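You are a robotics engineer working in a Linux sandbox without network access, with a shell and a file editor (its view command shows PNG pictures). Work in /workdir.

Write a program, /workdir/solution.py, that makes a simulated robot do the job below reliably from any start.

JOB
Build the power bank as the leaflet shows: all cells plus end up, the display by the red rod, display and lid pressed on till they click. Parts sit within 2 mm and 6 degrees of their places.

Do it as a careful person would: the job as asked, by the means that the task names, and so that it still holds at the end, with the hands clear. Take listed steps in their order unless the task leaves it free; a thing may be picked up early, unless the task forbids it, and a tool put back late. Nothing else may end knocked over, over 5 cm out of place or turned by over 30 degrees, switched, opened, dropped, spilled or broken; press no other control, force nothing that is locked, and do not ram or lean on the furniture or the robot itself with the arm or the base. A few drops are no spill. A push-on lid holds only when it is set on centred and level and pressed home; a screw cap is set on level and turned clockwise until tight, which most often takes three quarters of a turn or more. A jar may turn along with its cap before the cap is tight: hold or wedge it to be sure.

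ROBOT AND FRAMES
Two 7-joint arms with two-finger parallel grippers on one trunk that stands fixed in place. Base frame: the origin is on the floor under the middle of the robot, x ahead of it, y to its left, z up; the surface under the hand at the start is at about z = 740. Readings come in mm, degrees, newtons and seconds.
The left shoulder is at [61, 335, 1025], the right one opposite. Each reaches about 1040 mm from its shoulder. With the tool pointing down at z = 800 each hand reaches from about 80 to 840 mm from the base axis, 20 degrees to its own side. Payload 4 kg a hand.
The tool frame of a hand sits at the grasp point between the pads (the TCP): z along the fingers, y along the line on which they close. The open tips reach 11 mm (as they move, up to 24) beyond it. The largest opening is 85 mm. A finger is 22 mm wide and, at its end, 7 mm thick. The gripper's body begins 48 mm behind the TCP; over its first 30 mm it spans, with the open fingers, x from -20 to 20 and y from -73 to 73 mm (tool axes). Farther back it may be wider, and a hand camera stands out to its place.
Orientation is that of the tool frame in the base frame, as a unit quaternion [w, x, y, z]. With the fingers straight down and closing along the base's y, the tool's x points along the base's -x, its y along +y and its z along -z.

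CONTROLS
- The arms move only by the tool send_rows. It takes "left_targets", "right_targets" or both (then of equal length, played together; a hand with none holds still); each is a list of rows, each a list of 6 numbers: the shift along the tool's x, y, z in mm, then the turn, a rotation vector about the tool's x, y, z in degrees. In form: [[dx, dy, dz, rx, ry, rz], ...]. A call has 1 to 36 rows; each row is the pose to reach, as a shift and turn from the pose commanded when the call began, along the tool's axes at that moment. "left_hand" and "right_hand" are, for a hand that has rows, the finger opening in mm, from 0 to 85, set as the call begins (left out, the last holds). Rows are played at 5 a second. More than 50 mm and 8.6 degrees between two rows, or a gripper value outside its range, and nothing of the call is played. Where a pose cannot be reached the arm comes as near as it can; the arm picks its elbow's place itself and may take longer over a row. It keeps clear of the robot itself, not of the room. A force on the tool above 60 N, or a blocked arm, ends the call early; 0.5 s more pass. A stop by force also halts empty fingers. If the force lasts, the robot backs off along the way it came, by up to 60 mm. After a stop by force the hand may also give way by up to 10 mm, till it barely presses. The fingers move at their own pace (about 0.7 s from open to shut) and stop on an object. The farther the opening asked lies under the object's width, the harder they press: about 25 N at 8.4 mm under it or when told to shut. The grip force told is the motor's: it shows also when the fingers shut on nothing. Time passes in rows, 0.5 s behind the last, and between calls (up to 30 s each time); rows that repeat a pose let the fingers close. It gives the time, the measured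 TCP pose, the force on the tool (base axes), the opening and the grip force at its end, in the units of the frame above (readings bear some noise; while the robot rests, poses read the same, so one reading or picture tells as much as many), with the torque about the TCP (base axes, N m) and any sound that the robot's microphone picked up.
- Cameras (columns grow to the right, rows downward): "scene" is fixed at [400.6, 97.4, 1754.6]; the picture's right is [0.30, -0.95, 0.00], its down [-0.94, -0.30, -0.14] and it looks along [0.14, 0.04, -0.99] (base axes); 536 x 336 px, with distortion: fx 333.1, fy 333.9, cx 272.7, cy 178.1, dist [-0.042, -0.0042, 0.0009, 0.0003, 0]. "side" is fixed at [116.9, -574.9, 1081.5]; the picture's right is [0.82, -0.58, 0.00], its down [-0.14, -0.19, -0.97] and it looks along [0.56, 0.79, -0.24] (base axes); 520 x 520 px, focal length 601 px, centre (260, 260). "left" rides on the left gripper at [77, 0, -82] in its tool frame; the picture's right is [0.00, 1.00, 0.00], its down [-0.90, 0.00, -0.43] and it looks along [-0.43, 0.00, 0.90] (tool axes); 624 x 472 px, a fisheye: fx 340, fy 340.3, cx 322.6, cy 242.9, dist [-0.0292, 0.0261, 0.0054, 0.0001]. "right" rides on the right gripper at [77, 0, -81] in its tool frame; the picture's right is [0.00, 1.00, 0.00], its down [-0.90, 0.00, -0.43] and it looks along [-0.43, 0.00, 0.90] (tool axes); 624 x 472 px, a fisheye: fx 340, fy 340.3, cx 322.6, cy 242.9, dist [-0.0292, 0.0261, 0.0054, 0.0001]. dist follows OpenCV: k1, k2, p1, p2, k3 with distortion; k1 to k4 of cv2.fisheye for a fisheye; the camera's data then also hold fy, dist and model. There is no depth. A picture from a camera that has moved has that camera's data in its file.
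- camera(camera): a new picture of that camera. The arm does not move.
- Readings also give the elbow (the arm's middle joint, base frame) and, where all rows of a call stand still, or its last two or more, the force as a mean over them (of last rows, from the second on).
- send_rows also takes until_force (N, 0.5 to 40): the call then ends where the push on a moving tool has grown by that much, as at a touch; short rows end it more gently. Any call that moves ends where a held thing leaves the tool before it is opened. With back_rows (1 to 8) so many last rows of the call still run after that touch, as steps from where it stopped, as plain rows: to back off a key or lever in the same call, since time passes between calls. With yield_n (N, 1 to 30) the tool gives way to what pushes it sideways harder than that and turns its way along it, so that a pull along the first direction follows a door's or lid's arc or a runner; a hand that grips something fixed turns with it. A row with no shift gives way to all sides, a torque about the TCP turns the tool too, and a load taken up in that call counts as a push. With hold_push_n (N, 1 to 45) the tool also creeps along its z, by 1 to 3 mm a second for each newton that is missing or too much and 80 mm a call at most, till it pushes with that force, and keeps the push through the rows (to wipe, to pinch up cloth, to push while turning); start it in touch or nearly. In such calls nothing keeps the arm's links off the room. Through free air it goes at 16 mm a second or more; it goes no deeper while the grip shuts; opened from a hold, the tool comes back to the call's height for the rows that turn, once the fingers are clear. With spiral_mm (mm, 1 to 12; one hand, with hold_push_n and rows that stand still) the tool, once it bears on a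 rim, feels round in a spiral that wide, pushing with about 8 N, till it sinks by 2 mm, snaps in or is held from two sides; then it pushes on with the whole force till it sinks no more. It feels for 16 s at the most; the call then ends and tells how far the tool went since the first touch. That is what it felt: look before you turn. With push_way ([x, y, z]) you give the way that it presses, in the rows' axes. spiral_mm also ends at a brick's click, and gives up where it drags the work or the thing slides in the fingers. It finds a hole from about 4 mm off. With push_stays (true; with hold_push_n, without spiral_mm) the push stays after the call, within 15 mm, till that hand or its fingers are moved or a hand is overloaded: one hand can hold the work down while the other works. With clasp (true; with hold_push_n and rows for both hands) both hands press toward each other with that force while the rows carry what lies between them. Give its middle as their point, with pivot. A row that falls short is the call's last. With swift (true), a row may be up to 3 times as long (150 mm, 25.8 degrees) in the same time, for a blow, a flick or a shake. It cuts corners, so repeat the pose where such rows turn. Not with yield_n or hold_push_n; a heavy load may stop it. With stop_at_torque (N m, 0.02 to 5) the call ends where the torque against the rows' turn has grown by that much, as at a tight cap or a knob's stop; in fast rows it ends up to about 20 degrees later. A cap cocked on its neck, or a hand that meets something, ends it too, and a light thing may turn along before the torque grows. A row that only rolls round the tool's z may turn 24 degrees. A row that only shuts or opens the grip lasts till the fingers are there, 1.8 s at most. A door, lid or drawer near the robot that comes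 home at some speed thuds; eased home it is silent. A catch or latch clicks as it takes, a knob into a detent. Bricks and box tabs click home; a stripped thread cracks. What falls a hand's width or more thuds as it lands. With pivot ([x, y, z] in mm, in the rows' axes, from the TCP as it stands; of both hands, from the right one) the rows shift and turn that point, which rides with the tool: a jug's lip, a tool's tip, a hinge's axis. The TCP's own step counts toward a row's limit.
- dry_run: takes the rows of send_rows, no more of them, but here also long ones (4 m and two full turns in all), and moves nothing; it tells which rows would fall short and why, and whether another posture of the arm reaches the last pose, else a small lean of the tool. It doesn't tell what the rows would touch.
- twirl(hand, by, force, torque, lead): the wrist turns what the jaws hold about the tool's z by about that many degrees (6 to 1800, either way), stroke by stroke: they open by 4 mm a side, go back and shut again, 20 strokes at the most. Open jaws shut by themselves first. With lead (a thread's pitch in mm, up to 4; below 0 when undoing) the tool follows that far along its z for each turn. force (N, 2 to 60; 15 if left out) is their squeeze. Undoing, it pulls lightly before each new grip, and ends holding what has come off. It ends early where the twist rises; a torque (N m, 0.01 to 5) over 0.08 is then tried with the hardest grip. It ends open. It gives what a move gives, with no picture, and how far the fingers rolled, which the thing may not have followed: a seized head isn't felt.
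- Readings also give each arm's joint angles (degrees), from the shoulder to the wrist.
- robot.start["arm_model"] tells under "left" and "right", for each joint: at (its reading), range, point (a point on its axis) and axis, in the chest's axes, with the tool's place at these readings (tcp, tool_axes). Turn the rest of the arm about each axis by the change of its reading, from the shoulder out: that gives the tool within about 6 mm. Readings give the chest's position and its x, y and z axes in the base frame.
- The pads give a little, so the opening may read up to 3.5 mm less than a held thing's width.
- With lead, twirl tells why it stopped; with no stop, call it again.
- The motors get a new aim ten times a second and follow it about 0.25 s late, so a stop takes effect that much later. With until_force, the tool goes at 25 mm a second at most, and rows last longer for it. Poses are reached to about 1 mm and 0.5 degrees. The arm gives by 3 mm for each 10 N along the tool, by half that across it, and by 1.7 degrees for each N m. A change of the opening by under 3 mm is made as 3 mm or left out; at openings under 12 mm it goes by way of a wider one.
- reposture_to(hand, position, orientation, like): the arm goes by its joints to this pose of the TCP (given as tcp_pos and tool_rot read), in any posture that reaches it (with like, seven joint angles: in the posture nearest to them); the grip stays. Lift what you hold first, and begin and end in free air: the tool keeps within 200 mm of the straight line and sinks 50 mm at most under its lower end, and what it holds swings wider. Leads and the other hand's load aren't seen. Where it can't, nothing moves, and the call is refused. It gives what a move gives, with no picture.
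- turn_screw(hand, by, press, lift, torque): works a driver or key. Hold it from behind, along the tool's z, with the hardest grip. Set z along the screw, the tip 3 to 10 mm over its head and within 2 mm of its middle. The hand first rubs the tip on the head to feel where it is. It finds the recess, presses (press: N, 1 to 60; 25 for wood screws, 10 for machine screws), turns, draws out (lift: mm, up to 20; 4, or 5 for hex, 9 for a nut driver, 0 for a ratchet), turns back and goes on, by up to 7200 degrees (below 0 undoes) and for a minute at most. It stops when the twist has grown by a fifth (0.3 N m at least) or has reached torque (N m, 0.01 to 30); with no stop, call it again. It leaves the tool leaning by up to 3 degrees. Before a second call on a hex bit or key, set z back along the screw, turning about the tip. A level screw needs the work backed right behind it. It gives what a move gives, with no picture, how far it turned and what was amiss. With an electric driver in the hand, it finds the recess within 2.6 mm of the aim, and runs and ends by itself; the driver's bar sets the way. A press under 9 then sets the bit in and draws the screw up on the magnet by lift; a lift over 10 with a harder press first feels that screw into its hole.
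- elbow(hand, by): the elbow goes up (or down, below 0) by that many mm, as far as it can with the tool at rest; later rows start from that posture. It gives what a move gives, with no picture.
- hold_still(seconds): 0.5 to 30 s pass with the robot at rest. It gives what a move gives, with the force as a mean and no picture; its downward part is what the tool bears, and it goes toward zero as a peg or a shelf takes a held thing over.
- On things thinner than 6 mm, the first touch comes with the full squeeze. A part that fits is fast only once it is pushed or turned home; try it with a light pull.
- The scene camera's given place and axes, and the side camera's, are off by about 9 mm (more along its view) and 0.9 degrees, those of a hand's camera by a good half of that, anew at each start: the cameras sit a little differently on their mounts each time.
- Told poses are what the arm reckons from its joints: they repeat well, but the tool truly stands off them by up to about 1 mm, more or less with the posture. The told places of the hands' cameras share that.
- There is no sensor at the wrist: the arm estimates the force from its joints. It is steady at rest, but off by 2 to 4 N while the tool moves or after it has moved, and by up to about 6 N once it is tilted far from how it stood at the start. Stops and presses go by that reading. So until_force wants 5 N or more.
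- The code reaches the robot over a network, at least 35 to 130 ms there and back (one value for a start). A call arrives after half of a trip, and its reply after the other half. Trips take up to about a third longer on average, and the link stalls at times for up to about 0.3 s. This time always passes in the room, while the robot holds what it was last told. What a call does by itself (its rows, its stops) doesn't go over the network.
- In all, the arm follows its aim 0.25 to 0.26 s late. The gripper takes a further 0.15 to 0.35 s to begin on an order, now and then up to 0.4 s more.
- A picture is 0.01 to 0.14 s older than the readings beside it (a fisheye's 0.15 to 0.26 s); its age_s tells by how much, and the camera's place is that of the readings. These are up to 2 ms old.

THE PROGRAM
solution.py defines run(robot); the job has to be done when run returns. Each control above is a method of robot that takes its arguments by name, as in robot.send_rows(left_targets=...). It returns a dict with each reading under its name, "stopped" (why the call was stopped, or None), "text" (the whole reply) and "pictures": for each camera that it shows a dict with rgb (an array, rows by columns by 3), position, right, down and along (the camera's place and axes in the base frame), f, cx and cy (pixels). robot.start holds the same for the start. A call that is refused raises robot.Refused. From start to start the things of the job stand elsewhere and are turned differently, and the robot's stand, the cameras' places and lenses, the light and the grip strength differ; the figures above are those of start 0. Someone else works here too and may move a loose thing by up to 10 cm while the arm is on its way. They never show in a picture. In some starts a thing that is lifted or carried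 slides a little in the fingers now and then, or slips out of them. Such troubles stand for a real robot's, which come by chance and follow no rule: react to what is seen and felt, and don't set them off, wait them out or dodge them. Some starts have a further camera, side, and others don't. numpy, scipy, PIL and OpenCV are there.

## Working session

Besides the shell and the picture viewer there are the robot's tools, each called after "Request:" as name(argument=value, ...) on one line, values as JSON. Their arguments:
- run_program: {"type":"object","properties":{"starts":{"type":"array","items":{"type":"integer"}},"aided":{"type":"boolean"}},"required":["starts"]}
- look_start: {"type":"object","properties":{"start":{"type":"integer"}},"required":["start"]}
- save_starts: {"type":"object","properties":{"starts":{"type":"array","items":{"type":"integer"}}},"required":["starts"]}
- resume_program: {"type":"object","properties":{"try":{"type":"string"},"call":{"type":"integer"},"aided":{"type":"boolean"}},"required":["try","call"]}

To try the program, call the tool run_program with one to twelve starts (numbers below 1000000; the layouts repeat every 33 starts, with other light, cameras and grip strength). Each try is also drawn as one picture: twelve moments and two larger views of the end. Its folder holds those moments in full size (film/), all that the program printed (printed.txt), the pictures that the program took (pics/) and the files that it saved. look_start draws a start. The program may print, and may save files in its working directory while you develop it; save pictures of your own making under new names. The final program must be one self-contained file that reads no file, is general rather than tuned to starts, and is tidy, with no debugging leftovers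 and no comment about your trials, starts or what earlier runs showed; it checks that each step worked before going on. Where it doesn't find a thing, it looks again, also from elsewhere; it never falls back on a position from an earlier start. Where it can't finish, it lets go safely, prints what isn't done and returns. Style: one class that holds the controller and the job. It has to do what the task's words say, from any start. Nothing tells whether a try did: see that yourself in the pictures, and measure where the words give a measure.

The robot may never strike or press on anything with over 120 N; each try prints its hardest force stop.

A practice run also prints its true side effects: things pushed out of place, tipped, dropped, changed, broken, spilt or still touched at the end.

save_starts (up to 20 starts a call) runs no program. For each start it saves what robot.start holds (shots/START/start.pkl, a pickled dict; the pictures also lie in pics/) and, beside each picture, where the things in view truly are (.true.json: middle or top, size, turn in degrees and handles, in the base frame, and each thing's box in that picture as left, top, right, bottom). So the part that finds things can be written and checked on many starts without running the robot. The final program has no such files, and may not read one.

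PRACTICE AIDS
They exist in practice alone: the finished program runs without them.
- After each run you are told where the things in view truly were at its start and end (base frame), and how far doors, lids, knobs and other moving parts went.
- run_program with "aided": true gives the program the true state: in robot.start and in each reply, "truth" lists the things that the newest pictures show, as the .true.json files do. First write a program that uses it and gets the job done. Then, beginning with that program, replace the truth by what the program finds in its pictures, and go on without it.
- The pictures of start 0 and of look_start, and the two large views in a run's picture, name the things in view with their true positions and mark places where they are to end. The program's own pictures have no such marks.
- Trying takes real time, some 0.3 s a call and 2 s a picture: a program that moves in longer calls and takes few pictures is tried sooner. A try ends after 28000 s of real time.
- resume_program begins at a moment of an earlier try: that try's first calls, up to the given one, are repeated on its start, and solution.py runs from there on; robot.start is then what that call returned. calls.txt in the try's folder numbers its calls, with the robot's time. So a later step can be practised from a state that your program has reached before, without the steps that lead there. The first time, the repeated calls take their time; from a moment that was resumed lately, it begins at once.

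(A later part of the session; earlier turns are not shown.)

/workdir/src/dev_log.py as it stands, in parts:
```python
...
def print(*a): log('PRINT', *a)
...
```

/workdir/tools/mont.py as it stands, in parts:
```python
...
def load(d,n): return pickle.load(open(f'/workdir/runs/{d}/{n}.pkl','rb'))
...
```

```bash
cd /workdir; cat src/p3_ctl.py src/p4_job.py
```

```text
class PowerBankBuilder:
    """The controller and the job. Once the jig is found, all poses count from it."""

    def __init__(self, robot):
        self.robot = robot
        self.reading = robot.start
        self.hand = "right"
        self.arms = {}
        for hand in ("left", "right"):
            shoulder = np.add(robot.start["arm_model"][hand]["point"][1], robot.start["chest position"])
            self.arms[hand] = SimpleNamespace(
                shoulder=shoulder, origin=np.eye(4), mount=MOUNT, aim=self.told(hand), doubt=np.ones(6),
                park=pointing((330, 1.25 * shoulder[1], BENCH + 260), 180), posture=robot.start[hand + "_joint angles"])
        self.loose = []
        self.built = []
        self.vacant = []
        self.tried = []
        self.load = None
        self.clicked = False

    # ------------------------------------------------------------ the arms

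    @property
    def arm(self):
        return self.arms[self.hand]

    @property
    def tool(self):
        return inv(self.arm.origin) @ self.told(self.hand)

    @property
    def opening(self):
        return self.reading[self.hand + "_opening"]

    def told(self, hand):
        w, x, y, z = self.reading[hand + "_tool_rot"]
        pose = shift(*self.reading[hand + "_tcp_pos"])
        pose[:3, :3] = Rotation.from_quat([x, y, z, w]).as_matrix()
        return pose

    def rebase(self, hand, origin):
        """Lets the hand's poses count from a new origin."""
        arm, back = self.arms[hand], inv(origin)
        arm.origin, arm.shoulder = arm.origin @ origin, apply(back, arm.shoulder)
        arm.aim, arm.park = back @ arm.aim, back @ arm.park

    def bearing(self, hand, point):
        dx, dy, _ = point - self.arms[hand].shoulder
        return np.degrees(np.arctan2(dy, dx))

    def twist(self, hand, tool):
        """The tool's heading against the arm's; the wrist cannot turn through zero."""
        return (heading(tool) - self.bearing(hand, apply(tool, (0, 0, -WRIST)))) % 360

    def reaches(self, hand, tool, reach=REACH):
        """Whether the arm can take the pose, with its elbow up and its wrist well within range."""
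        wrist = apply(tool, (0, 0, -WRIST)) - self.arms[hand].shoulder
        span = norm(wrist)
        if not (330 < span < reach and 35 < self.twist(hand, tool) < 325):
            return False
        rise = np.arcsin(wrist[2] / span) - np.arccos(
            (span ** 2 + FOREARM ** 2 - UPPER_ARM ** 2) / (2 * span * FOREARM))
        forearm = np.r_[np.cos(rise) * wrist[:2] / norm(wrist[:2]), np.sin(rise)]
        return 10 < np.degrees(np.arccos(forearm @ tool[:3, 2])) < 104

    def within_reach(self, tool, pivot):
        """The pose, leant about the pivot no more than the arm's length asks."""
        axis = np.cross(tool[:3, 2], pivot - self.arm.shoulder)
        nudge = shift(*pivot) @ from_row(np.r_[0, 0, 0, 0.5 * axis / norm(axis)]) @ shift(*-pivot)
        for _ in range(90):
            if norm(apply(tool, (0, 0, -WRIST)) - self.arm.shoulder) < REACH + 3:
                break
            tool = nudge @ tool
        return tool

    def between(self, start, goal, step):
        """Poses from start to goal, a row apart."""
        first = heading(start)
        turn = self.twist(self.hand, goal) - self.twist(self.hand, start)
        turn += wrap(heading(goal) - first - turn)
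        upright = frame(yaw=-first) @ start
        swing = to_row(frame(yaw=-first - turn) @ goal @ inv(upright)) * (0, 0, 0, 1, 1, 1)
        way = goal[:3, 3] - start[:3, 3]
        count = int(max(1, np.ceil(norm(way) / step), np.ceil(np.hypot(turn, norm(swing)) / 8)))
        poses = []
        for share in np.arange(1, count + 1) / count:
            pose = frame(yaw=first + share * turn) @ from_row(share * swing) @ upright
            pose[:3, 3] = start[:3, 3] + share * way
            poses.append(pose)
        return poses

    def play(self, path, **options):
        """Sends one call of rows; tells whether the arm was stopped on the way."""
        arm = self.arm
        options[self.hand + "_targets"] = [to_row(inv(arm.aim) @ pose).tolist() for pose in path]
        self.reading = self.robot.send_rows(**options)
        self.clicked |= "snap" in str(self.reading.get("heard"))
        stopped = self.reading["stopped"]
        error = to_row(inv(path[-1]) @ self.tool)
        short = not stopped and "until_force" not in options and max(norm(error[:3]) / 6, norm(error[3:]) / 3) > 1
        travel = norm(path[-1][:3, 3] - arm.aim[:3, 3])
        if stopped or short:
            arm.aim, arm.doubt = self.tool, np.ones(6)
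        elif travel > 2 and "until_force" not in options:
            # Rows count from the pose last commanded, which shows only through noisy readings.
            doubt = arm.doubt + np.repeat([(travel / 300) ** 2, 0.01], 3)
            arm.doubt = doubt / (doubt + 1)
            arm.aim = path[-1] @ from_row(arm.doubt * error)
        else:
            arm.aim = path[-1]
        if self.load and (self.opening < self.load.hold.width - 4 or "left the tool" in str(stopped)):
            name, self.load = self.load.kind.name, None
            raise RuntimeError(f"the {name} slipped out of the fingers")
        if short:
            self.regain_posture()
            raise RuntimeError(f"the {self.hand} arm fell short")
        return bool(stopped)

    def regain_posture(self):
        """Takes the arm by its joints to an upright pose in its usual posture."""
        place = self.tool[:3, 3]
        tool = self.raised(pointing(place, self.bearing(self.hand, place) + 180), CEILING + 60)
        tool = self.arm.origin @ self.within_reach(tool, tool[:3, 3])
        x, y, z, w = Rotation.from_matrix(tool[:3, :3]).as_quat()
        self.reading = self.robot.reposture_to(
            hand=self.hand, position=tool[:3, 3].tolist(), orientation=[w, x, y, z], like=self.arm.posture)
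        self.arm.aim = self.tool

    def route(self, goals, step):
        """Rows from the present aim by way of the goals, all within the arm's reach."""
        path = [self.arm.aim]
        for start, goal in zip([self.arm.aim, *goals], goals):
            for pose in self.between(start, goal, step):
                path += self.between(path[-1], self.within_reach(pose, pose[:3, 3]), 49)
        return path[1:] or path

    def move(self, *goals, step=45, grip=None):
        """Takes the tool through free air by way of the goals."""
        path = self.route(goals, step)
        path.append(path[-1])
        options = {} if grip is None else {self.hand + "_hand": float(grip)}
        for first in range(0, len(path), 24):
            if self.play(path[first:first + 24], **options):
                raise RuntimeError(f"the {self.hand} arm was stopped on its way")

    def feel(self, goal, force, step=45):
        """Goes toward the goal until the force grows; tells whether it did."""
        step = max(step, norm(goal[:3, 3] - self.arm.aim[:3, 3]) / 34)
        return self.play(self.route([goal], step), until_force=force)

    def raised(self, tool, height=CEILING):
        """The pose, raised until the hand and its load are above a height."""
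        boxes = [(tool, box) for opening in (self.load.hold.width if self.load else 0, 85) for box in hand_boxes(opening)]
        if self.load:
            boxes.append((tool @ self.load.pose, box_of(self.load.kind.body)))
        lowest = min(corners_of(pose, box)[:, 2].min() for pose, box in boxes)
        return shift(z=max(0, height - lowest)) @ tool

    def travel(self, goal, grip=None):
        """Up, across above everything on the bench, and down to the goal; upright if the wrist needs it."""
        ends = self.raised(self.arm.aim), self.raised(goal)
        corners = ends
        if not all(self.reaches(self.hand, pose, REACH + 5) for pose in self.route(ends, 45)):
            corners = ends[0], *[self.raised(pointing(pose[:3, 3], heading(pose))) for pose in ends], ends[1]
        self.move(*corners, goal, grip=grip)

    def use(self, hand):
        """Parks the other hand."""
        if hand != self.hand:
            self.travel(self.arm.park)
            self.hand = hand

    # ------------------------------------------------------------ seeing

    def look(self):
        self.reading = self.robot.hold_still(seconds=0.5)
        picture = self.robot.camera(camera=self.hand)["pictures"][self.hand]
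        left, _, right = np.linalg.svd(np.array([picture["right"], picture["down"], picture["along"]]).T)
        tool = self.told(self.hand)
        tool[:3, :3] = left @ right @ MOUNT[:3, :3].T
        tool = inv(self.arm.origin) @ tool
        return SimpleNamespace(
            tool=tool, camera=tool @ self.arm.mount, hand_boxes=hand_boxes(self.opening)[1:] + [[-1.2], [1.2]],
            lens=[picture["f"], picture["fy"], picture["cx"], picture["cy"], *picture["dist"]],
            image=cv2.GaussianBlur(picture["rgb"].astype(np.float32), (0, 0), 0.6))

    def view_from(self, spot, twist=180, tilt=0, distance=150):
        """Takes a picture of a spot from above it."""
        spot = np.asarray(spot, float)
        tool = pointing(spot, self.bearing(self.hand, spot) + twist, tilt) @ shift(-35, 0, -distance)
        self.travel(self.raised(self.within_reach(tool, spot)), grip=85)
        return self.look()

    def jig_in(self, view, near, half):
        """The jig's pose as one view shows it, or None."""
        plan = overhead([view], near, half, 2)
        top = shape(*JIG_FRAME)
        for _, pose in peaks(plan, *scan(plan, top.points[:, :2], top.normals, range(0, 180, 3)), 3, 30):
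            found = fit([view], top, pose, (8, 8, 15, 1.5, 1.5, 3), (6, 4, 3, 2, 2))
            found = fit([view], JIG, found.pose, (3, 3, 5, 1.5, 1.5, 1), (4, 3, 2, 2))
            reds = [tint_at([view], apply(found.pose, [(x, 0, z) for z in range(10, 70, 3)]))[0]
                    for x in (ROD, -ROD)]
            if found.score > 0.6 and abs(reds[0] - reds[1]) > 0.06:
                return found.pose @ frame(yaw=0 if reds[0] > reds[1] else 180)
        return None

    def find_jig(self):
        """Looks over the bench until the jig shows, and counts from there."""
        for hand in self.arms:
            self.rebase(hand, shift(z=BENCH - TABLE))
        for hand, x, y in (("left", 600, 150), ("left", 600, 330), ("left", 450, 200),
                           ("right", 600, 0), ("right", 600, -300), ("right", 450, -200)):
            self.use(hand)
            jig = self.jig_in(self.view_from((x, y, 0), distance=220), (x, y, 0), (200, 280))
            if jig is not None:
                for name in self.arms:
                    self.rebase(name, frame((*jig[:2, 3], 0), heading(jig)))
                return
        raise RuntimeError("the jig was not found")

    def calibrate(self, views):
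        """Finds how the camera sits on its mount from the jig and the fingers in the views."""
        sightings = [(view, self.jig_in(view, (0, 0, 0), (115, 55))) for view in views]
        sightings = [(view.tool, inv(view.camera) @ jig) for view, jig in sightings if jig is not None]
        if len(sightings) < 4:
            raise RuntimeError(f"the {self.hand} camera saw too little of the jig")
        tip = tip_length(self.opening)
        pads = shape(*[slab(side * (self.opening / 2 + 3.5), 3.5, 11, 0.2, -37.5, 0, "tbs") for side in (-1, 1)])
        pads_pose, pads_seen = frame((0, 0, tip), 90), []

        def misfit(unknown):
            mount, back = MOUNT @ from_row(unknown[:6]), inv(frame(unknown[6:9], unknown[9]))
            return np.concatenate(
                [unknown / (6, 6, 6, 0.6, 0.6, 0.6, 50, 50, 1, 5)]
                + [to_row(back @ tool @ mount @ jig) / (0.5, 0.5, 0.7, 0.8, 0.4, 0.1) for tool, jig in sightings]
                + [(apply(mount, tips) - pads_pose[:3, 3]) / 0.1 for tips in pads_seen])

        unknown = least_squares(misfit, np.zeros(10), loss="soft_l1").x
        unknown = least_squares(misfit, unknown, loss="cauchy", f_scale=2).x
        mount = MOUNT @ from_row(unknown[:6])
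        bare = [SimpleNamespace(**{**vars(view), "camera": mount, "hand_boxes": []}) for view in views]
        found = fit(bare, pads, pads_pose, (3, 3, 3, 0.01, 0.01, 0.01), (8, 5, 3, 2, 2))
        if found.score > 0.35:
            pads_seen.append(apply(inv(mount), found.pose[:3, 3]))
            unknown = least_squares(misfit, unknown, loss="soft_l1", f_scale=2).x
            unknown = least_squares(misfit, unknown, loss="cauchy", f_scale=2).x
        self.arm.mount, jig = MOUNT @ from_row(unknown[:6]), frame(unknown[6:9], unknown[9])
        self.rebase(self.hand, jig)
        for view in views:
            view.tool = inv(jig) @ view.tool
            view.camera = view.tool @ self.arm.mount

    def survey(self, hand, spots, twist=180):
        """Pictures of the hand's half of a region."""
        self.use(hand)
        side = 1 if hand == "right" else -1
        return [self.view_from((side * x, y, 0), twist, distance=205) for x, y in spots]

    def first_look(self):
        """Calibrates both cameras and finds the parts."""
        self.find_jig()
        views, (spots, *region) = [], ON_MAT
        for hand in self.arms:
            self.use(hand)
            own = [self.view_from((0, 0, 0), twist, tilt)
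                   for twist, tilt in ((180, -15), (100, -15), (100, 15), (260, 15), (260, -15))]
            views += self.survey(hand, spots)
            self.calibrate(own + views[-len(spots):])
        self.take_stock(views, *region)

    def missing(self, kind):
        """How many parts of a kind are neither built in nor known to lie on the bench."""
        return sum(step.kind is kind for step in STEPS[len(self.built):]) - sum(
            part.kind is kind for part in self.loose)

    def take_stock(self, views, centre, half, least=0.8):
        """Searches a region of the views for the parts that are missing, down to a least merit."""
        for raised, usual in itertools.product((False, True), (True, False)):
            findings = [part for kind in KINDS.values() if self.missing(kind) for rest in kind.rests[:2]
                        if (rest.upright or kind is BUTTON) == usual
                        for part in search(views, kind, rest, centre, half, self.surroundings(self.loose), raised)]
            for part in findings:
                part.merit -= 0.4 * sum(other.kind is part.kind and norm(other.pose[:3, 3] - part.pose[:3, 3]) < 5
                                        for other in self.vacant)
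            for part in sorted(findings, key=lambda part: -part.merit):
                if (part.merit > least and self.missing(part.kind)
                        and not any(overlap(part, bodies(other)) for other in self.loose)):
                    self.loose.append(part)

    # ------------------------------------------------------------ planning

    def surroundings(self, parts):
        return [body for part in parts + self.built for body in bodies(part)] + FIXTURES

    def obstacles(self, parts):
        return solids(self.surroundings(parts))

    def taking(self, part, hand, hold, things, margin=1):
        """The plan to take a part with a hand in one way, or None if that can't be done."""
        tool, lead = (part.pose @ hold.twin @ pose for pose in (hold.approach, hold.lead))
        if tool[2, 2] > -0.55 or not all(self.reaches(hand, pose) for pose in (tool, shift(z=15) @ lead)):
            return None
        hands = (lead, hand_boxes(hold.opening)), (tool, hand_boxes(hold.width))
        gap = min(clearance(*boxes, things) for boxes in hands)
        if gap < margin or min(clearance(*boxes, GROUND_SOLIDS) for boxes in hands) < margin - 0.7:
            return None
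        cost = hold.cost + max(0, 8 - gap) ** 2 / 6 + (lean(tool) / 20) ** 2 + 0.5 * (hand != self.hand)
        cost += 5 * sum((np.abs(tool - old) < (0.3, 0.3, 0.3, 8)).all() for old in self.tried)
        return SimpleNamespace(part=part, hand=hand, hold=hold, cost=cost, moved=None, push=None)

    def placing(self, kind, hand, hold, pose, lift, things):
        """The pose, or its twin, to which a hand can bring a part that it holds in one way, or None.

        The part must be upright from lift above the pose on.
        """
        for goal in (pose,) if kind.directed else (pose, pose @ frame(yaw=180)):
            tool = goal @ hold.tool
            if tool[2, 2] < -0.45 and all(self.reaches(hand, shift(z=z) @ tool) for z in (0, lift)):
                if min(clearance(tool, hand_boxes(hold.width + 9), packed) for packed in (things, GROUND_SOLIDS)) > 0.2:
                    return goal
        return None

    def plan_direct(self, part, others):
        """The best plan to take a part from among the others straight to its seat, or None."""
        step = next(step for step in STEPS[len(self.built):] if step.kind is part.kind)
        things, best, goals = self.obstacles(others), None, {}
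        release = shift(z=step.drop) @ step.pose
        lift = max(step.entry + 10, 80) - release[2, 3]
        for hold, hand in itertools.product(holds(part.kind.name, True), self.arms):
            if best and hold.cost >= best.cost:
                break
            if (hand, hold.name) not in goals:
                goals[hand, hold.name] = self.placing(part.kind, hand, hold, release, lift, things)
            plan = goals[hand, hold.name] is not None and self.taking(part, hand, hold, things)
            if plan and (best is None or plan.cost < best.cost):
                best, plan.goal = plan, shift(z=-step.drop) @ goals[hand, hold.name]
        return best

    def free_spots(self, kind, rest, others):
        """Spots at which a part can be set down on the mat, the most open ones first."""
        things, box = self.obstacles(others), box_of(kind.body)
        spots = [frame((x, y, MAT), yaw) for y in (100, -72, 65, 135, 30, -30) for x in (0, -90, 90, -180, -260)
                 for yaw in range(0, 360 if kind.directed or not rest.upright else 180, 45)]
        gaps = [min(clearance(spot @ rest.pose, box[None], things), 60) for spot in spots]
        return [spot for gap, spot in sorted(zip(gaps, spots), key=lambda pair: -pair[0] // 15)
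                if gap > 15 and (ground_under(spot, rest.foot + 10)[1] == MAT).all()]

    def plan_detour(self, part, others, behind=None, lying=False):
        """The best plan to stand a part, or else to lay it, where it can be taken anew; or None.

        If another part is behind it, that one must be free to take afterwards.
        """
        kind, things, plans = part.kind, self.obstacles(others), []
        rest, bystanders = kind.rests[lying], without(others, behind)
        ways = wall_holds() if kind is SLEEVE and not part.rest.upright else holds(kind.name, False)
        takings = (self.taking(part, hand, hold, things) for hold, hand in itertools.product(ways, self.arms))
        takings = sorted(itertools.islice(filter(None, takings), 60), key=lambda plan: plan.cost)
        places = [placed(kind, rest, spot) for spot in self.free_spots(kind, rest, others)] if takings else []

        @functools.cache
        def onward_cost(number):
            onward = [(self.plan_detour if lying else self.plan_direct)(places[number], bystanders)]
            if behind and onward[0]:
                onward.append(self.plan_for(behind, bystanders + [places[number]]))
            return sum(plan.cost if plan else np.inf for plan in onward)

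        for plan, (number, moved) in itertools.product(takings, enumerate(places)):
            goal = self.placing(kind, plan.hand, plan.hold, release_pose(moved, plan.hold), 15, things)
            if goal is not None and onward_cost(number) < np.inf:
                cost = plan.cost + onward_cost(number) + 7
                plans.append(SimpleNamespace(**{**vars(plan), "cost": cost, "goal": goal, "moved": moved}))
            if len(plans) == (3 if lying else 12):
                break
        return cheapest(plans)

    def plan_shove(self, part, others):
        """The best plan to push a part with the shut fingers to where it can be taken, or None."""
        things, with_part = self.obstacles(others), self.obstacles(others + [part])
        core = (box_of(part.kind.body) + [[0.7], [-0.7]])[None]
        for length in (30, 60, 90):
            plans = []
            for turn in range(0, 360, 90):
                way = (part.spot @ frame(yaw=turn))[:3, 0] * length
                stages = [shift(*share * way) for share in (0.3, 0.65, 1)]
                if any(clearance(stage @ part.pose, core, packed) < -0.5
                       for stage in stages for packed in (things, GROUND_SOLIDS)):
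                    continue
                moved = placed(part.kind, part.rest, stages[-1] @ part.spot)
                plan = cheapest(
                    self.taking(part, hand, hold, with_part) for hold in shoves(part, turn) for hand in self.arms
                    if all(self.taking(placed(part.kind, part.rest, stage @ part.spot), hand, hold, things)
                           for stage in stages))
                if plan and self.plan_for(moved, others):
                    plan.moved, plan.push = moved, way * (1 + 8 / length)
                    plans.append(plan)
            if plans:
                return cheapest(plans)
        return None

    def plan_for(self, part, others):
        """The best plan for a part that leaves the others where they are, or None."""
        plan = self.plan_direct(part, others)
        if not plan or plan.cost > 8:
            plan = cheapest([plan, self.plan_detour(part, others)])
        if not plan and part.kind.round and not part.rest.upright:
            plan = self.plan_detour(part, others, lying=True)
        return plan

    def choose(self, step):
        """The next thing to do for a step: fit its part, move that part or one that is in the way, or push it free."""
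        parts = [part for part in self.loose if part.kind is step.kind]
        plans = [self.plan_direct(part, without(self.loose, part)) for part in parts]
        if not any(plan and plan.cost < 8 for plan in plans):
            plans = [self.plan_for(part, without(self.loose, part)) for part in parts]
        if not any(plan and plan.cost < 14 for plan in plans):
            for part, other in itertools.product(parts, self.loose):
                if other is not part and norm(other.pose[:2, 3] - part.pose[:2, 3]) < 170:
                    freed = self.plan_for(part, without(without(self.loose, part), other))
                    if freed and all(freed.cost + 7 < plan.cost for plan in plans if plan):
                        plans.append(self.plan_detour(other, without(self.loose, other), part))
        return cheapest(plans) or cheapest(self.plan_shove(part, without(self.loose, part)) for part in parts)
```

```bash
cd /workdir; cat src/p5_exec.py src/dev_base.py src/dev_log.py; cat tools/b.sh tools/lib.py tools/ed.py
```

```text
    # ------------------------------------------------------------ handling

    def blockers(self, but=None):
        """What may hide things from the camera: the cell rings and the parts, wherever they are."""
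        parts = [(part.pose, part.kind) for part in without(self.loose + self.built, but)]
        if self.load:
            parts.append((self.tool @ self.load.pose, self.load.kind))
        return [(shift(), RING_BOXES)] + [(pose, box_of(kind.body) + [[-0.3], [0.3]]) for pose, kind in parts]

    def review(self, part):
        """Fits a loose part anew, from where the hand is or else from other sides; tells whether it is still there.

        Where it is gone, the pictures are searched for it.
        """
        self.loose = without(self.loose, part)
        for twist in (None, 110, 250):
            view = self.view_from(part.spot[:3, 3], twist) if twist else self.look()
            found = examine([view], part.kind, part.rest, part.spot, self.surroundings(self.loose),
                            self.blockers(), part.views)
            if found.shows:
                vars(part).update(vars(found))
                self.loose.append(part)
                return True
            self.take_stock([view], part.spot[:2, 3], (180, 180))
            if not self.missing(part.kind):
                break
        self.vacant.append(part)
        return False

    def refit_load(self, view, along, down, pitch, slides=(0,), blockers=()):
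        """Finds how the load sits in the fingers, in which it may have shifted by about so much;
        tells whether it shows there."""
        load = self.load
        pivot = apply(inv(load.pose), (0, 0, tip_length(load.hold.width) - 3))
        spread = (along, 0.3, down, 0.5 + abs(load.hold.roll) / 2, pitch, 0.5)
        fits = {slide: fit([view], load.kind.model, shift(z=-slide) @ view.tool @ load.pose, spread,
                           blockers=blockers, pivot=pivot) for slide in slides}
        found = fits[max(slides, key=lambda slide: fits[slide].score - slide / 300)]
        if found.score > 0.3:
            load.pose = inv(view.tool) @ found.pose
        return found.score > 0.3

    def check_load(self, view):
        body = self.load.kind.body
        slides = np.arange(0, min(body.high + 5, 29), 2.5)
        return self.refit_load(view, 0.3 if body.half[0] < 20 else 1, 1.5, 1.5, slides)

    def approach(self, plan):
        """Brings the fingers to just above a part; returns False instead if it lies otherwise than the plan had it."""
        part, hold = plan.part, plan.hold
        self.use(plan.hand)
        planned = part.pose @ hold.twin @ hold.lead
        self.travel(self.raised(planned @ shift(z=-80 * (lean(planned) > 35))), grip=85)
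        if not self.review(part):
            return False
        lead = part.pose @ hold.twin @ hold.lead
        if np.abs(to_row(inv(planned) @ lead)).max() > 8 or not self.taking(
                part, self.hand, hold, self.obstacles(without(self.loose, part)), 0.3):
            return False
        self.tried.append(part.pose @ hold.twin @ hold.approach)
        self.travel(self.raised(lead), grip=hold.opening)
        if self.feel(self.raised(lead, top_of(part) + 10), 9):
            raise RuntimeError(f"the fingers met something above the {part.kind.name}")
        return True

    def go_beside(self, part, goal):
        if self.feel(goal, 9) and norm(self.tool[:3, 3] - goal[:3, 3]) > 2.5:
            raise RuntimeError(f"the fingers met something beside the {part.kind.name}")

    def shove(self, plan):
        """Pushes a part along the bench."""
        tool = plan.part.pose @ plan.hold.approach
        self.loose = without(self.loose, plan.part)
        self.go_beside(plan.part, tool)
        self.feel(shift(*plan.push) @ tool, 8, 4)
        self.move(shift(*-5 * plan.push / norm(plan.push)) @ self.tool)
        self.move(self.raised(self.arm.aim))
        self.take_stock([self.view_from(plan.moved.spot[:3, 3])], plan.moved.spot[:2, 3], (180, 180))

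    def take(self, plan):
        """Picks up the part under the fingers; returns False without it if it does not show there."""
        part, hold, name = plan.part, plan.hold, plan.part.kind.name
        lead, tool = (part.pose @ hold.twin @ pose for pose in (hold.lead, hold.approach))
        view, blockers = self.look(), self.blockers(part)
        near = fit([view], part.kind.model, part.pose, (1, 1, 0.5, 0.5, 0.5, 0.7), blockers=blockers)
        if (near.score < 0.3 or norm(near.pose[:3, 3] - part.pose[:3, 3]) > 2.5
                or looks_reversed([view], part.kind, near.pose, blockers)):
            self.review(part)
            return False
        self.loose = without(self.loose, part)
        for goal in (lead, tool) if hold.swings else (tool,):
            self.go_beside(part, goal)
        self.move(grip=max(hold.width - 2, 0))
        self.move(grip=0)
        if not -3 < self.opening - hold.width < (15 if hold.swings else 2):
            raise RuntimeError(f"the fingers missed the {name}")
        dx, _, dz = (inv(self.tool) @ tool)[:3, 3]
        self.load = SimpleNamespace(kind=part.kind, hold=hold, pose=shift(dx, 0, dz) @ inv(hold.tool))
        if not (hold.swings or self.refit_load(self.look(), 0.7, 0.5, 0.5, blockers=blockers)):
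            self.let_go()
            return False
        self.move(shift(z=70 if hold.swings else 15) @ self.arm.aim, step=4 if hold.swings else 8)
        return True

    def carry(self, goal):
        """Takes the load to a pose, slowly and no higher than the things on the way ask, with room for it to sag."""
        load, start, goal = self.load, self.arm.aim, self.carrying(goal)
        things = self.obstacles(self.loose)
        riders = (shift(), hand_boxes(load.hold.width)), (load.pose, np.array(list(map(box_of, load.kind.solids))))
        level = min(start[2, 3], goal[2, 3]) - SAG
        ends = [shift(z=level - pose[2, 3]) @ pose for pose in (start, goal)]
        path, heights = [ends[0], *self.between(*ends, 20)], []
        for pose in path:
            pose = self.raised(pose, 0)
            while pose[2, 3] < 200 and any(clearance(pose @ rider, boxes, things) < 9 for rider, boxes in riders):
                pose = shift(z=6) @ pose
            heights.append(pose[2, 3] + SAG)
        path = [shift(z=height - level) @ pose for pose, height in zip(path, maximum_filter1d(heights, 3))]
        if all(self.reaches(self.hand, pose, REACH + 5) for pose in self.route(path, 24)):
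            self.move(*path, goal, step=24)
        else:
            self.travel(goal)

    def carrying(self, pose):
        """The tool pose that brings the load to a pose."""
        return pose @ inv(self.load.pose)

    def let_go(self):
        """Opens the fingers a little and draws them up."""
        self.load = None
        self.move(grip=min(85, self.opening + 10))
        self.move(shift(z=25) @ self.arm.aim, step=13)
        self.move(self.raised(shift(z=25) @ self.arm.aim))

    def set_down(self, goal, moved):
        """Lets go of the load at a goal on the mat, where it comes to rest as the moved part."""
        self.carry(shift(z=30) @ goal)
        self.check_load(self.look())
        self.move(self.carrying(shift(z=30) @ goal))
        self.feel(self.carrying(shift(z=10) @ goal), 9)
        self.feel(self.carrying(shift(z=-1) @ goal), 6, 2)
        self.let_go()
        self.loose.append(moved)

    def stack_in(self, view, base=None):
        """Where a view shows the stack, going by the jig or by one of the parts built in."""
        jig = fit([view], JIG, shift(), (1, 1, 0.5, 0.1, 0.1, 0.4), (4, 3, 2, 2), self.blockers()).pose
        for step in self.built:
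            if step.kind is base:
                found = fit([view], base.model, jig @ step.pose, (0.7, 0.7, 0.5, 0.3, 0.3, 0.4), (4, 3, 2, 2),
                            self.blockers(step))
                return found.pose @ inv(step.pose) if found.score > 0.3 else jig
        return jig

    def lower(self, step, goal, side, *nudge):
        """Lines the load up with its seat and lowers it; tells whether it went home."""
        entry = step.entry - step.pose[2, 3]
        lift = max(step.entry + 9 + 0.15 * step.kind.body.high, 93) - step.pose[2, 3]
        self.carry(shift(0, side * step.aside, lift) @ goal)
        view = self.look()
        if not self.check_load(view):
            return False
        seat = self.stack_in(view, step.on) @ shift(*nudge) @ goal
        seat = frame(seat[:3, 3], heading(seat))

        def height():
            return (self.tool @ self.load.pose)[2, 3] - seat[2, 3] - step.drop

        self.move(self.carrying(shift(z=lift) @ seat), step=24)
        if lift < entry + 15 or not self.feel(self.carrying(shift(z=entry + 7) @ seat), 9):
            for force, depth in ((6, 1.5), (8, 4)):
                self.feel(self.carrying(shift(z=step.drop - depth) @ seat), force, 1.5)
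                if height() > 2:
                    self.check_load(self.look())
                if height() <= 2:
                    return True
        self.feel(self.raised(self.arm.aim), 15)
        return False

    def seen_seated(self, step):
        """Whether a picture from where the hand is shows the step's part in its seat."""
        self.move(grip=85)
        view = self.look()
        seat = self.stack_in(view) @ step.pose
        fits = {rise: fit([view], step.kind.model, shift(z=rise) @ seat, (0.6, 0.6, 1, 0.4, 0.3, 1),
                          blockers=self.blockers(step)) for rise in (0, 3, 6, 9)}
        found = fits[max(fits, key=lambda rise: fits[rise].score - rise / 40)]
        off = to_row(inv(seat) @ found.pose)
        return found.score > 0.35 and norm(off[:2]) < 2 and abs(off[2]) < 2 and norm(off[3:]) < 3

    def felt_seated(self, step):
        """Presses on the step's part with the shut finger tips; tells whether it is home.

        A part that has to click gets one firm push right through its catch, and a harder one if need be.
        """
        top = step.pose @ step.touch
        tool = min((pointing(top[:3, 3], heading(top) + turn) @ shift(z=-tip_length(0)) for turn in (0, 180)),
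                   key=lambda tool: abs(self.twist(self.hand, tool) - 180))
        self.travel(self.raised(tool), grip=0)
        self.feel(shift(z=5) @ tool, 9)
        for force in (22, 24) if step.clicks else (8,):
            self.feel(shift(z=-28) @ tool, force, 1)
            if self.clicked:
                break
        height = self.tool[2, 3] - tool[2, 3]
        self.move(self.raised(shift(z=50) @ self.arm.aim))
        return self.clicked if step.clicks else abs(height) < 1.5

    def fit_in(self, step, goal):
        """Puts the load into its seat and makes sure of it."""
        name, over_seat = step.kind.name, self.carrying(goal)[:2, 3]
        near_side = np.copysign(1, self.tool[1, 3])
        self.clicked = False
        try:
            if not any(self.lower(step, goal, side * near_side, *nudge) for side, *nudge in NUDGES):
                raise RuntimeError(f"the {name} does not go into its seat")
        except RuntimeError:
            # A part that slips out right above its seat may well have dropped into it.
            if self.load or norm(self.tool[:2, 3] - over_seat) > 8:
                raise
        if step.clicks:
            self.move(shift(z=1.2) @ self.tool)
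        self.let_go()
        if step.clicks:
            home = any(self.felt_seated(step) for _ in range(4))
        else:
            home = self.seen_seated(step) or step.touch is not None and self.felt_seated(step)
        if not home:
            raise RuntimeError(f"the {name} does not sit in its place")
        self.built.append(step)

    # ------------------------------------------------------------ the job

    def look_again(self, kind):
        """Takes stock anew: on the mat and, until a part of the kind shows, round it and from other sides."""
        for twist, least in ((180, 0.8), (120, 0.6), (240, 0)):
            self.loose, views = [], []
            for spots, *region in (ON_MAT, ROUND_MAT):
                for hand in sorted(self.arms, key=lambda hand: hand != self.hand):
                    views += self.survey(hand, spots, twist)
                self.take_stock(views, *region, least)
                if any(part.kind is kind for part in self.loose):
                    return

    def advance(self, step):
        """Makes one move toward a step."""
        if any(map(self.missing, KINDS.values())):
            self.look_again(step.kind)
        plan = self.choose(step)
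        if not plan:
            self.vacant += [part for part in self.loose if part.kind is step.kind]
            self.loose = []
            raise RuntimeError(f"there is no way to take the {step.kind.name}")
        if not self.approach(plan):
            return
        if plan.push is not None:
            self.shove(plan)
        elif self.take(plan):
            if plan.moved:
                self.set_down(plan.goal, plan.moved)
            else:
                self.fit_in(step, plan.goal)

    def free_hand(self):
        """Sets down what the hand holds and draws it up."""
        if not self.load:
            return self.let_go()
        kind, hold, things = self.load.kind, self.load.hold, self.obstacles(self.loose)
        for rest in kind.rests[:2]:
            for spot in self.free_spots(kind, rest, self.loose):
                moved = placed(kind, rest, spot)
                goal = self.placing(kind, self.hand, hold, release_pose(moved, hold), 15, things)
                if goal is not None:
                    return self.set_down(goal, moved)
        raise RuntimeError(f"there is no room for the {kind.name}")

    def attempt(self, action, *arguments):
        """Tries an action; tells whether it went through."""
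        try:
            action(*arguments)
        except (RuntimeError, self.robot.Refused) as error:
            print("Setback:", error)
            return False
        return True

    def complete(self, step):
        """Works at a step until it is done or has failed too often; tells whether it is done."""
        setbacks = 0
        for _ in range(14):
            if not self.attempt(self.advance, step):
                setbacks += 1
                if not any(self.attempt(self.free_hand) for _ in range(3)) or setbacks == 4:
                    break
            if self.built and self.built[-1] is step:
                return True
        return False

    def build(self):
        if any(self.attempt(self.first_look) for _ in range(2)):
            all(self.complete(step) for step in STEPS)
            self.attempt(self.travel, self.arm.park)
        for step in STEPS[len(self.built):]:
            print("Not fitted:", step.kind.name)


def run(robot):
    PowerBankBuilder(robot).build()


import pickle, time
np.set_printoptions(precision=2, suppress=True, linewidth=200)
NAMES = {'green spring board': 'spring board', 'tall grey cell holder': 'grey holder', 'purple cell': 'cell', 'white cell holder': 'white holder',
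         'blue control board': 'control board', 'charge display': 'display', 'orange button': 'button', 'aluminium sleeve': 'sleeve', 'black port lid': 'lid', 'black end cap': 'cap'}
LOG = open('log.txt', 'w')
def log(*a): LOG.write(" ".join(map(str, a)) + "\n"); LOG.flush()
def show(p): return np.r_[p[:3, 3], Rotation.from_matrix(p[:3, :3]).as_euler('ZYX', degrees=True)]
FORCE = False
_fit = fit
def fit(views, model, guess, spread, *a, **k):
    f = _fit(views, model, guess, spread, *a, **k)
    if Dev.verbose and k.get('start') is None:
        name = next((s.kind.name for s in STEPS if s.kind.model is model), 'jig')
        log('    fit', name, 'sc %.2f' % f.score, 'n', sum(len(m.points) for m in f.matches), 'pose', show(f.pose), 'd', to_row(inv(guess) @ f.pose))
    return f
class Dev(PowerBankBuilder):
    n = 0; verbose = False; calls = 0; metas = []
    def look(s):
        v = super().look(); d = {k: x for k, x in vars(v).items() if k != 'image'}
        d.update(hand=s.hand, load=s.load and (s.load.kind.name, s.load.pose), built=len(s.built), opening=s.opening, origin=s.arm.origin, mount=s.arm.mount)
        d['image'] = s.robot.last; pickle.dump(d, open(f'v{s.n:02d}.pkl', 'wb')); v.n = s.n; s.n += 1
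        log('  view', v.n, 't %.0f' % s.reading['clock'])
        if s.robot.truth is not None and Dev.verbose: s.note_truth()
        return v
    def note_truth(s):
        back = inv(s.arm.origin)
        for t in s.robot.truth:
            if t['name'] in NAMES:
                c = apply(back, t['centre']); k = NAMES[t['name']]
                if not any(o[0] == k and norm(np.subtract(o[1], t['centre'])) < 1.5 for o in s.metas):
                    s.metas.append((k, t['centre'])); log('      T', k, c, t['yaw'] + 90, t['tilt'])
    def play(s, path, **o):
        try: return super().play(path, **o)
        finally:
            r = s.reading; h = s.hand; e = to_row(inv(path[-1]) @ s.tool)
            if r['stopped'] or 'until_force' in o or r.get('heard') or len(path) < 3 or norm(e[:3]) > 1.2:
                log('  mv', h[0], 'call', s.robot.n, 't %.0f' % r['clock'], show(s.tool)[:4], 'e', e[:3], o.get('until_force', ''), 'STOP' if r['stopped'] else '', r['stopped'] if r['stopped'] and 'until_force' not in o else '', 'F', r[h + '_wrist_force'], 'o', r[h + '_opening'], r.get('heard') or '', 'load', s.load and show(s.tool @ s.load.pose))
    def take_stock(s, *a, **k):
        Dev.verbose = False; t = time.process_time(); super().take_stock(*a, **k); Dev.verbose = True
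        log('STOCK %.0fs' % (time.process_time() - t))
        for p in s.loose if len(a[0]) > 1 else s.loose[-1:]: log('   ', p.kind.name, p.rest.upright, show(p.pose), 'sc %.2f st %.2f m %.2f' % (getattr(p, 'score', 0), getattr(p, 'stain', 0), getattr(p, 'merit', 0)))
    def calibrate(s, views):
        super().calibrate(views); log('CAL', s.hand, show(s.arm.origin), to_row(inv(MOUNT) @ s.arm.mount))
        for v in views:
            d = pickle.load(open(f'v{v.n:02d}.pkl', 'rb')); d.update(tool=v.tool, camera=v.camera, origin=s.arm.origin, mount=s.arm.mount); pickle.dump(d, open(f'v{v.n:02d}.pkl', 'wb'))
    def choose(s, step):
        t = time.process_time(); p = super().choose(step)
        log('PLAN', len(s.built), step.kind.name, 'call', s.robot.n, p and (('SHOVE', p.part.kind.name, p.hand, p.push, show(p.part.pose @ p.hold.approach)) if p.push is not None else (p.part.kind.name, p.hand, p.hold.name, p.hold.roll, 'cost %.1f' % p.cost, ('detour', show(p.goal)) if p.moved else 'direct')), '%.0fs' % (time.process_time() - t)); return p
    def refit_load(s, *a, **k):
        old = s.load.pose; ok = super().refit_load(*a, **k); log('  HAND', s.load.kind.name, to_row(inv(old) @ s.load.pose), '' if ok else 'UNSEEN'); return ok
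    def review(s, p):
        ok = super().review(p); log('  REVIEW', p.kind.name, ok, show(p.pose), 'sc %.2f st %.2f' % (getattr(p, 'score', 0), getattr(p, 'stain', 0))); return ok
    def travel(s, goal, **k):
        if s.load: log('  HIGH', s.load.kind.name)
        super().travel(goal, **k)
    def regain_posture(s):
        log('SHORT', s.reading['text'][:600]); super().regain_posture()
    def lower(s, *a):
        ok = super().lower(*a); log('  LOWER', a[0].kind.name, a[2:], ok); return ok
    def seen_seated(s, step):
        ok = super().seen_seated(step); log('  SEATED', step.kind.name, ok); return ok and not (FORCE and step.touch is not None)
    def felt_seated(s, step):
        ok = super().felt_seated(step); log('  FELT', step.kind.name, ok); return ok or (FORCE and not step.clicks)
class Tap:
    def __init__(s, robot): s.r = robot; s.n = 0; s.start = robot.start; s.Refused = robot.Refused; s.truth = None
    def __getattr__(s, name):
        def call(**k):
            s.n += 1; out = getattr(s.r, name)(**k)
            if name == 'camera': s.last = out['pictures'][k['camera']]['rgb']; s.truth = out.get('truth')
            elif name != 'send_rows' and out.get('heard'): log('  HEARD', name, out['heard'])
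            return out
        return call
_print = print
def print(*a): log('PRINT', *a)
def run(robot):
    try: Dev(Tap(robot)).build()
    except Exception:
        import traceback; log(traceback.format_exc()); _print(traceback.format_exc().splitlines()[-1][:150])
# notable lines of a batch: b.sh 036
for d in /workdir/runs/$1_start*; do echo "== $(basename $d) plans $(grep -c ^PLAN $d/log.txt) detours $(grep -c detour $d/log.txt)"; grep -E "^(PRINT|  HIGH|TESTSLIP|PLAN.*SHOVE|Traceback|[A-Za-z]*Error)|LOWER.*False|SEATED.*False|FELT.*False|UNSEEN|REVIEW.*False|SHORT|thud|HEARD" $d/log.txt | sed 's/np.float64//;s/STOP stopped in row.*measured one//' | cut -c1-${2:-150} | uniq -c | head -${3:-14}; done
import sys,pickle,glob,os,time;sys.path.insert(0,'/workdir/tools')
src=''.join(open(f).read() for f in sorted(glob.glob('/workdir/src/p[0-9]*.py'),key=lambda f:f.replace('_',' ')))
exec(src)
np.set_printoptions(precision=2,suppress=True,linewidth=200)
from mont import grid,gam
def show(p): return np.r_[p[:3, 3], Rotation.from_matrix(p[:3, :3]).as_euler('ZYX', degrees=True)]
def lv(run,n):
    run=run.rstrip('/');d=f'/workdir/runs/{run}';d=d if os.path.isdir(d) else sorted(glob.glob(d+'*'))[0]
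    v=SimpleNamespace(**pickle.load(open(f'{d}/v{n:02d}.pkl','rb')));v.image=cv2.GaussianBlur(v.image.astype(np.float32),(0,0),.6) if v.image.dtype==np.uint8 else v.image.astype(np.float32)
    if not hasattr(v,'hand_boxes'): v.hand_boxes=hand_boxes(v.opening)[1:]+[[-1.2],[1.2]]
    return v
def rgb(v): return gam(np.clip(v.image,0,255),.7)
def crop(v,X,r,size=400,fits=()):
    c=project(v,apply(inv(v.camera),X));s=size/(2*r)
    A=np.array([[s,0,size/2-s*c[0]],[0,s,size/2-s*c[1]]])
    im=cv2.warpAffine(rgb(v),A,(size,size),flags=cv2.INTER_CUBIC)
    for f in fits:
        for m in f.matches:
            if m.view is v:
                for u,o,g in zip(m.pixels,m.offsets,m.contrast):
                    q=A@np.r_[u,1];cv2.circle(im,(int(round(q[0])),int(round(q[1]))),1,(0,255,0) if abs(o)<.7 and g>8 else (255,0,0),0)
    return im
CAL=pickle.load(open('/workdir/tools/cal17.pkl','rb'))
def survey17(s,idx=(7,8,9,10,17,18,19,20)):
    V=[lv(f'017_start{s}',i) for i in idx]
    for v in V: v.camera=v.tool@CAL[s,v.hand][0]
    return V,CAL[s,'left'][1]

from lay import things
NAMES = {'green spring board': 'spring board', 'tall grey cell holder': 'grey holder', 'purple cell': 'cell', 'white cell holder': 'white holder',
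         'blue control board': 'control board', 'charge display': 'display', 'orange button': 'button', 'aluminium sleeve': 'sleeve', 'black port lid': 'lid'}
import glob
def rep(old,new,count=1):
    hits=[f for f in sorted(glob.glob('/workdir/src/p*.py'))+['/workdir/src/dev_log.py'] if old in open(f).read()]
    assert len(hits)==1,(hits,old)
    s=open(hits[0]).read();assert count==0 or s.count(old)==count,(s.count(old),old)
    open(hits[0],'w').write(s.replace(old,new))
def block(first,last,new):
    """replace from first up to (not including) last; last=None: to the end of file"""
    hits=[f for f in sorted(glob.glob('/workdir/src/p*.py')) if first in open(f).read()]
    assert len(hits)==1,(hits,first)
    s=open(hits[0]).read();a=s.index(first);b=s.index(last,a+1) if last else len(s)
    open(hits[0],'w').write(s[:a]+new+s[b:])
```

```bash
cd /workdir/tools; cat lay.py; python3 - <<'E'
import json,glob,numpy as np
for s in range(0,33):
    fs=glob.glob(f'/workdir/shots/{s}/pics/*scene*.true.json') or glob.glob(f'/workdir/shots/{s}/*scene*.true.json')
    d=json.load(open(fs[0]))
    T=d if isinstance(d,list) else d.get('things',d)
    if s==0: print([ (t['name'],t.get('size')) for t in T])
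    j=[t for t in T if 'jig' in t['name']]
    l=[t for t in T if 'leaf' in t['name'] or 'sheet' in t['name']]
    if j and l:
        j=j[0];l=l[0];a=np.radians(j['yaw']+90);R=np.array([[np.cos(a),np.sin(a)],[-np.sin(a),np.cos(a)]])
        print(s,j['yaw'],np.round(np.subtract(l['centre'],j['centre']),0),l['yaw'],l.get('size'))
E
```

```text
import json,glob,sys,pickle
def things(s):
    out=[]
    for f in sorted(glob.glob(f'/workdir/shots/{s}/pics/*.true.json')):
        for t in json.load(open(f))['things']:
            if not any(o['name']==t['name'] and o['centre']==t['centre'] for o in out): out.append(t)
    return sorted(out,key=lambda t:t['name'])
if __name__=='__main__':
  for s in sys.argv[1:]:
    st=pickle.load(open(f'/workdir/shots/{s}/start.pkl','rb'))
    print('==',s,list(st['pictures']),st['left_tcp_pos'],st['right_tcp_pos'],st['chest position'])
    for t in things(s): print('  ',t['name'],t['centre'],t['size'],t['yaw'],t['tilt'],t['foot_top_z'],{k:v for k,v in t.items() if k not in('name','centre','size','yaw','tilt','foot_top_z','box')} or '')
[('green spring board', [140.0, 22.0, 5.0]), ('tall grey cell holder', [141.0, 24.0, 18.0]), ('purple cell', [18.0, 18.0, 65.0]), ('purple cell', [18.0, 18.0, 65.0]), ('purple cell', [18.0, 18.0, 65.0]), ('purple cell', [18.0, 18.0, 65.0]), ('purple cell', [18.0, 18.0, 65.0]), ('purple cell', [18.0, 18.0, 65.0]), ('white cell holder', [141.0, 24.0, 12.0]), ('blue control board', [140.0, 22.0, 13.0]), ('orange button', [15.0, 15.0, 11.0]), ('aluminium sleeve', [146.0, 29.0, 88.0]), ('charge display', [30.0, 16.0, 8.0]), ('black port lid', [146.0, 29.0, 9.0]), ('black end cap', [146.0, 29.0, 92.0]), ('green job board', [680.0, 320.0, 38.0])]
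```

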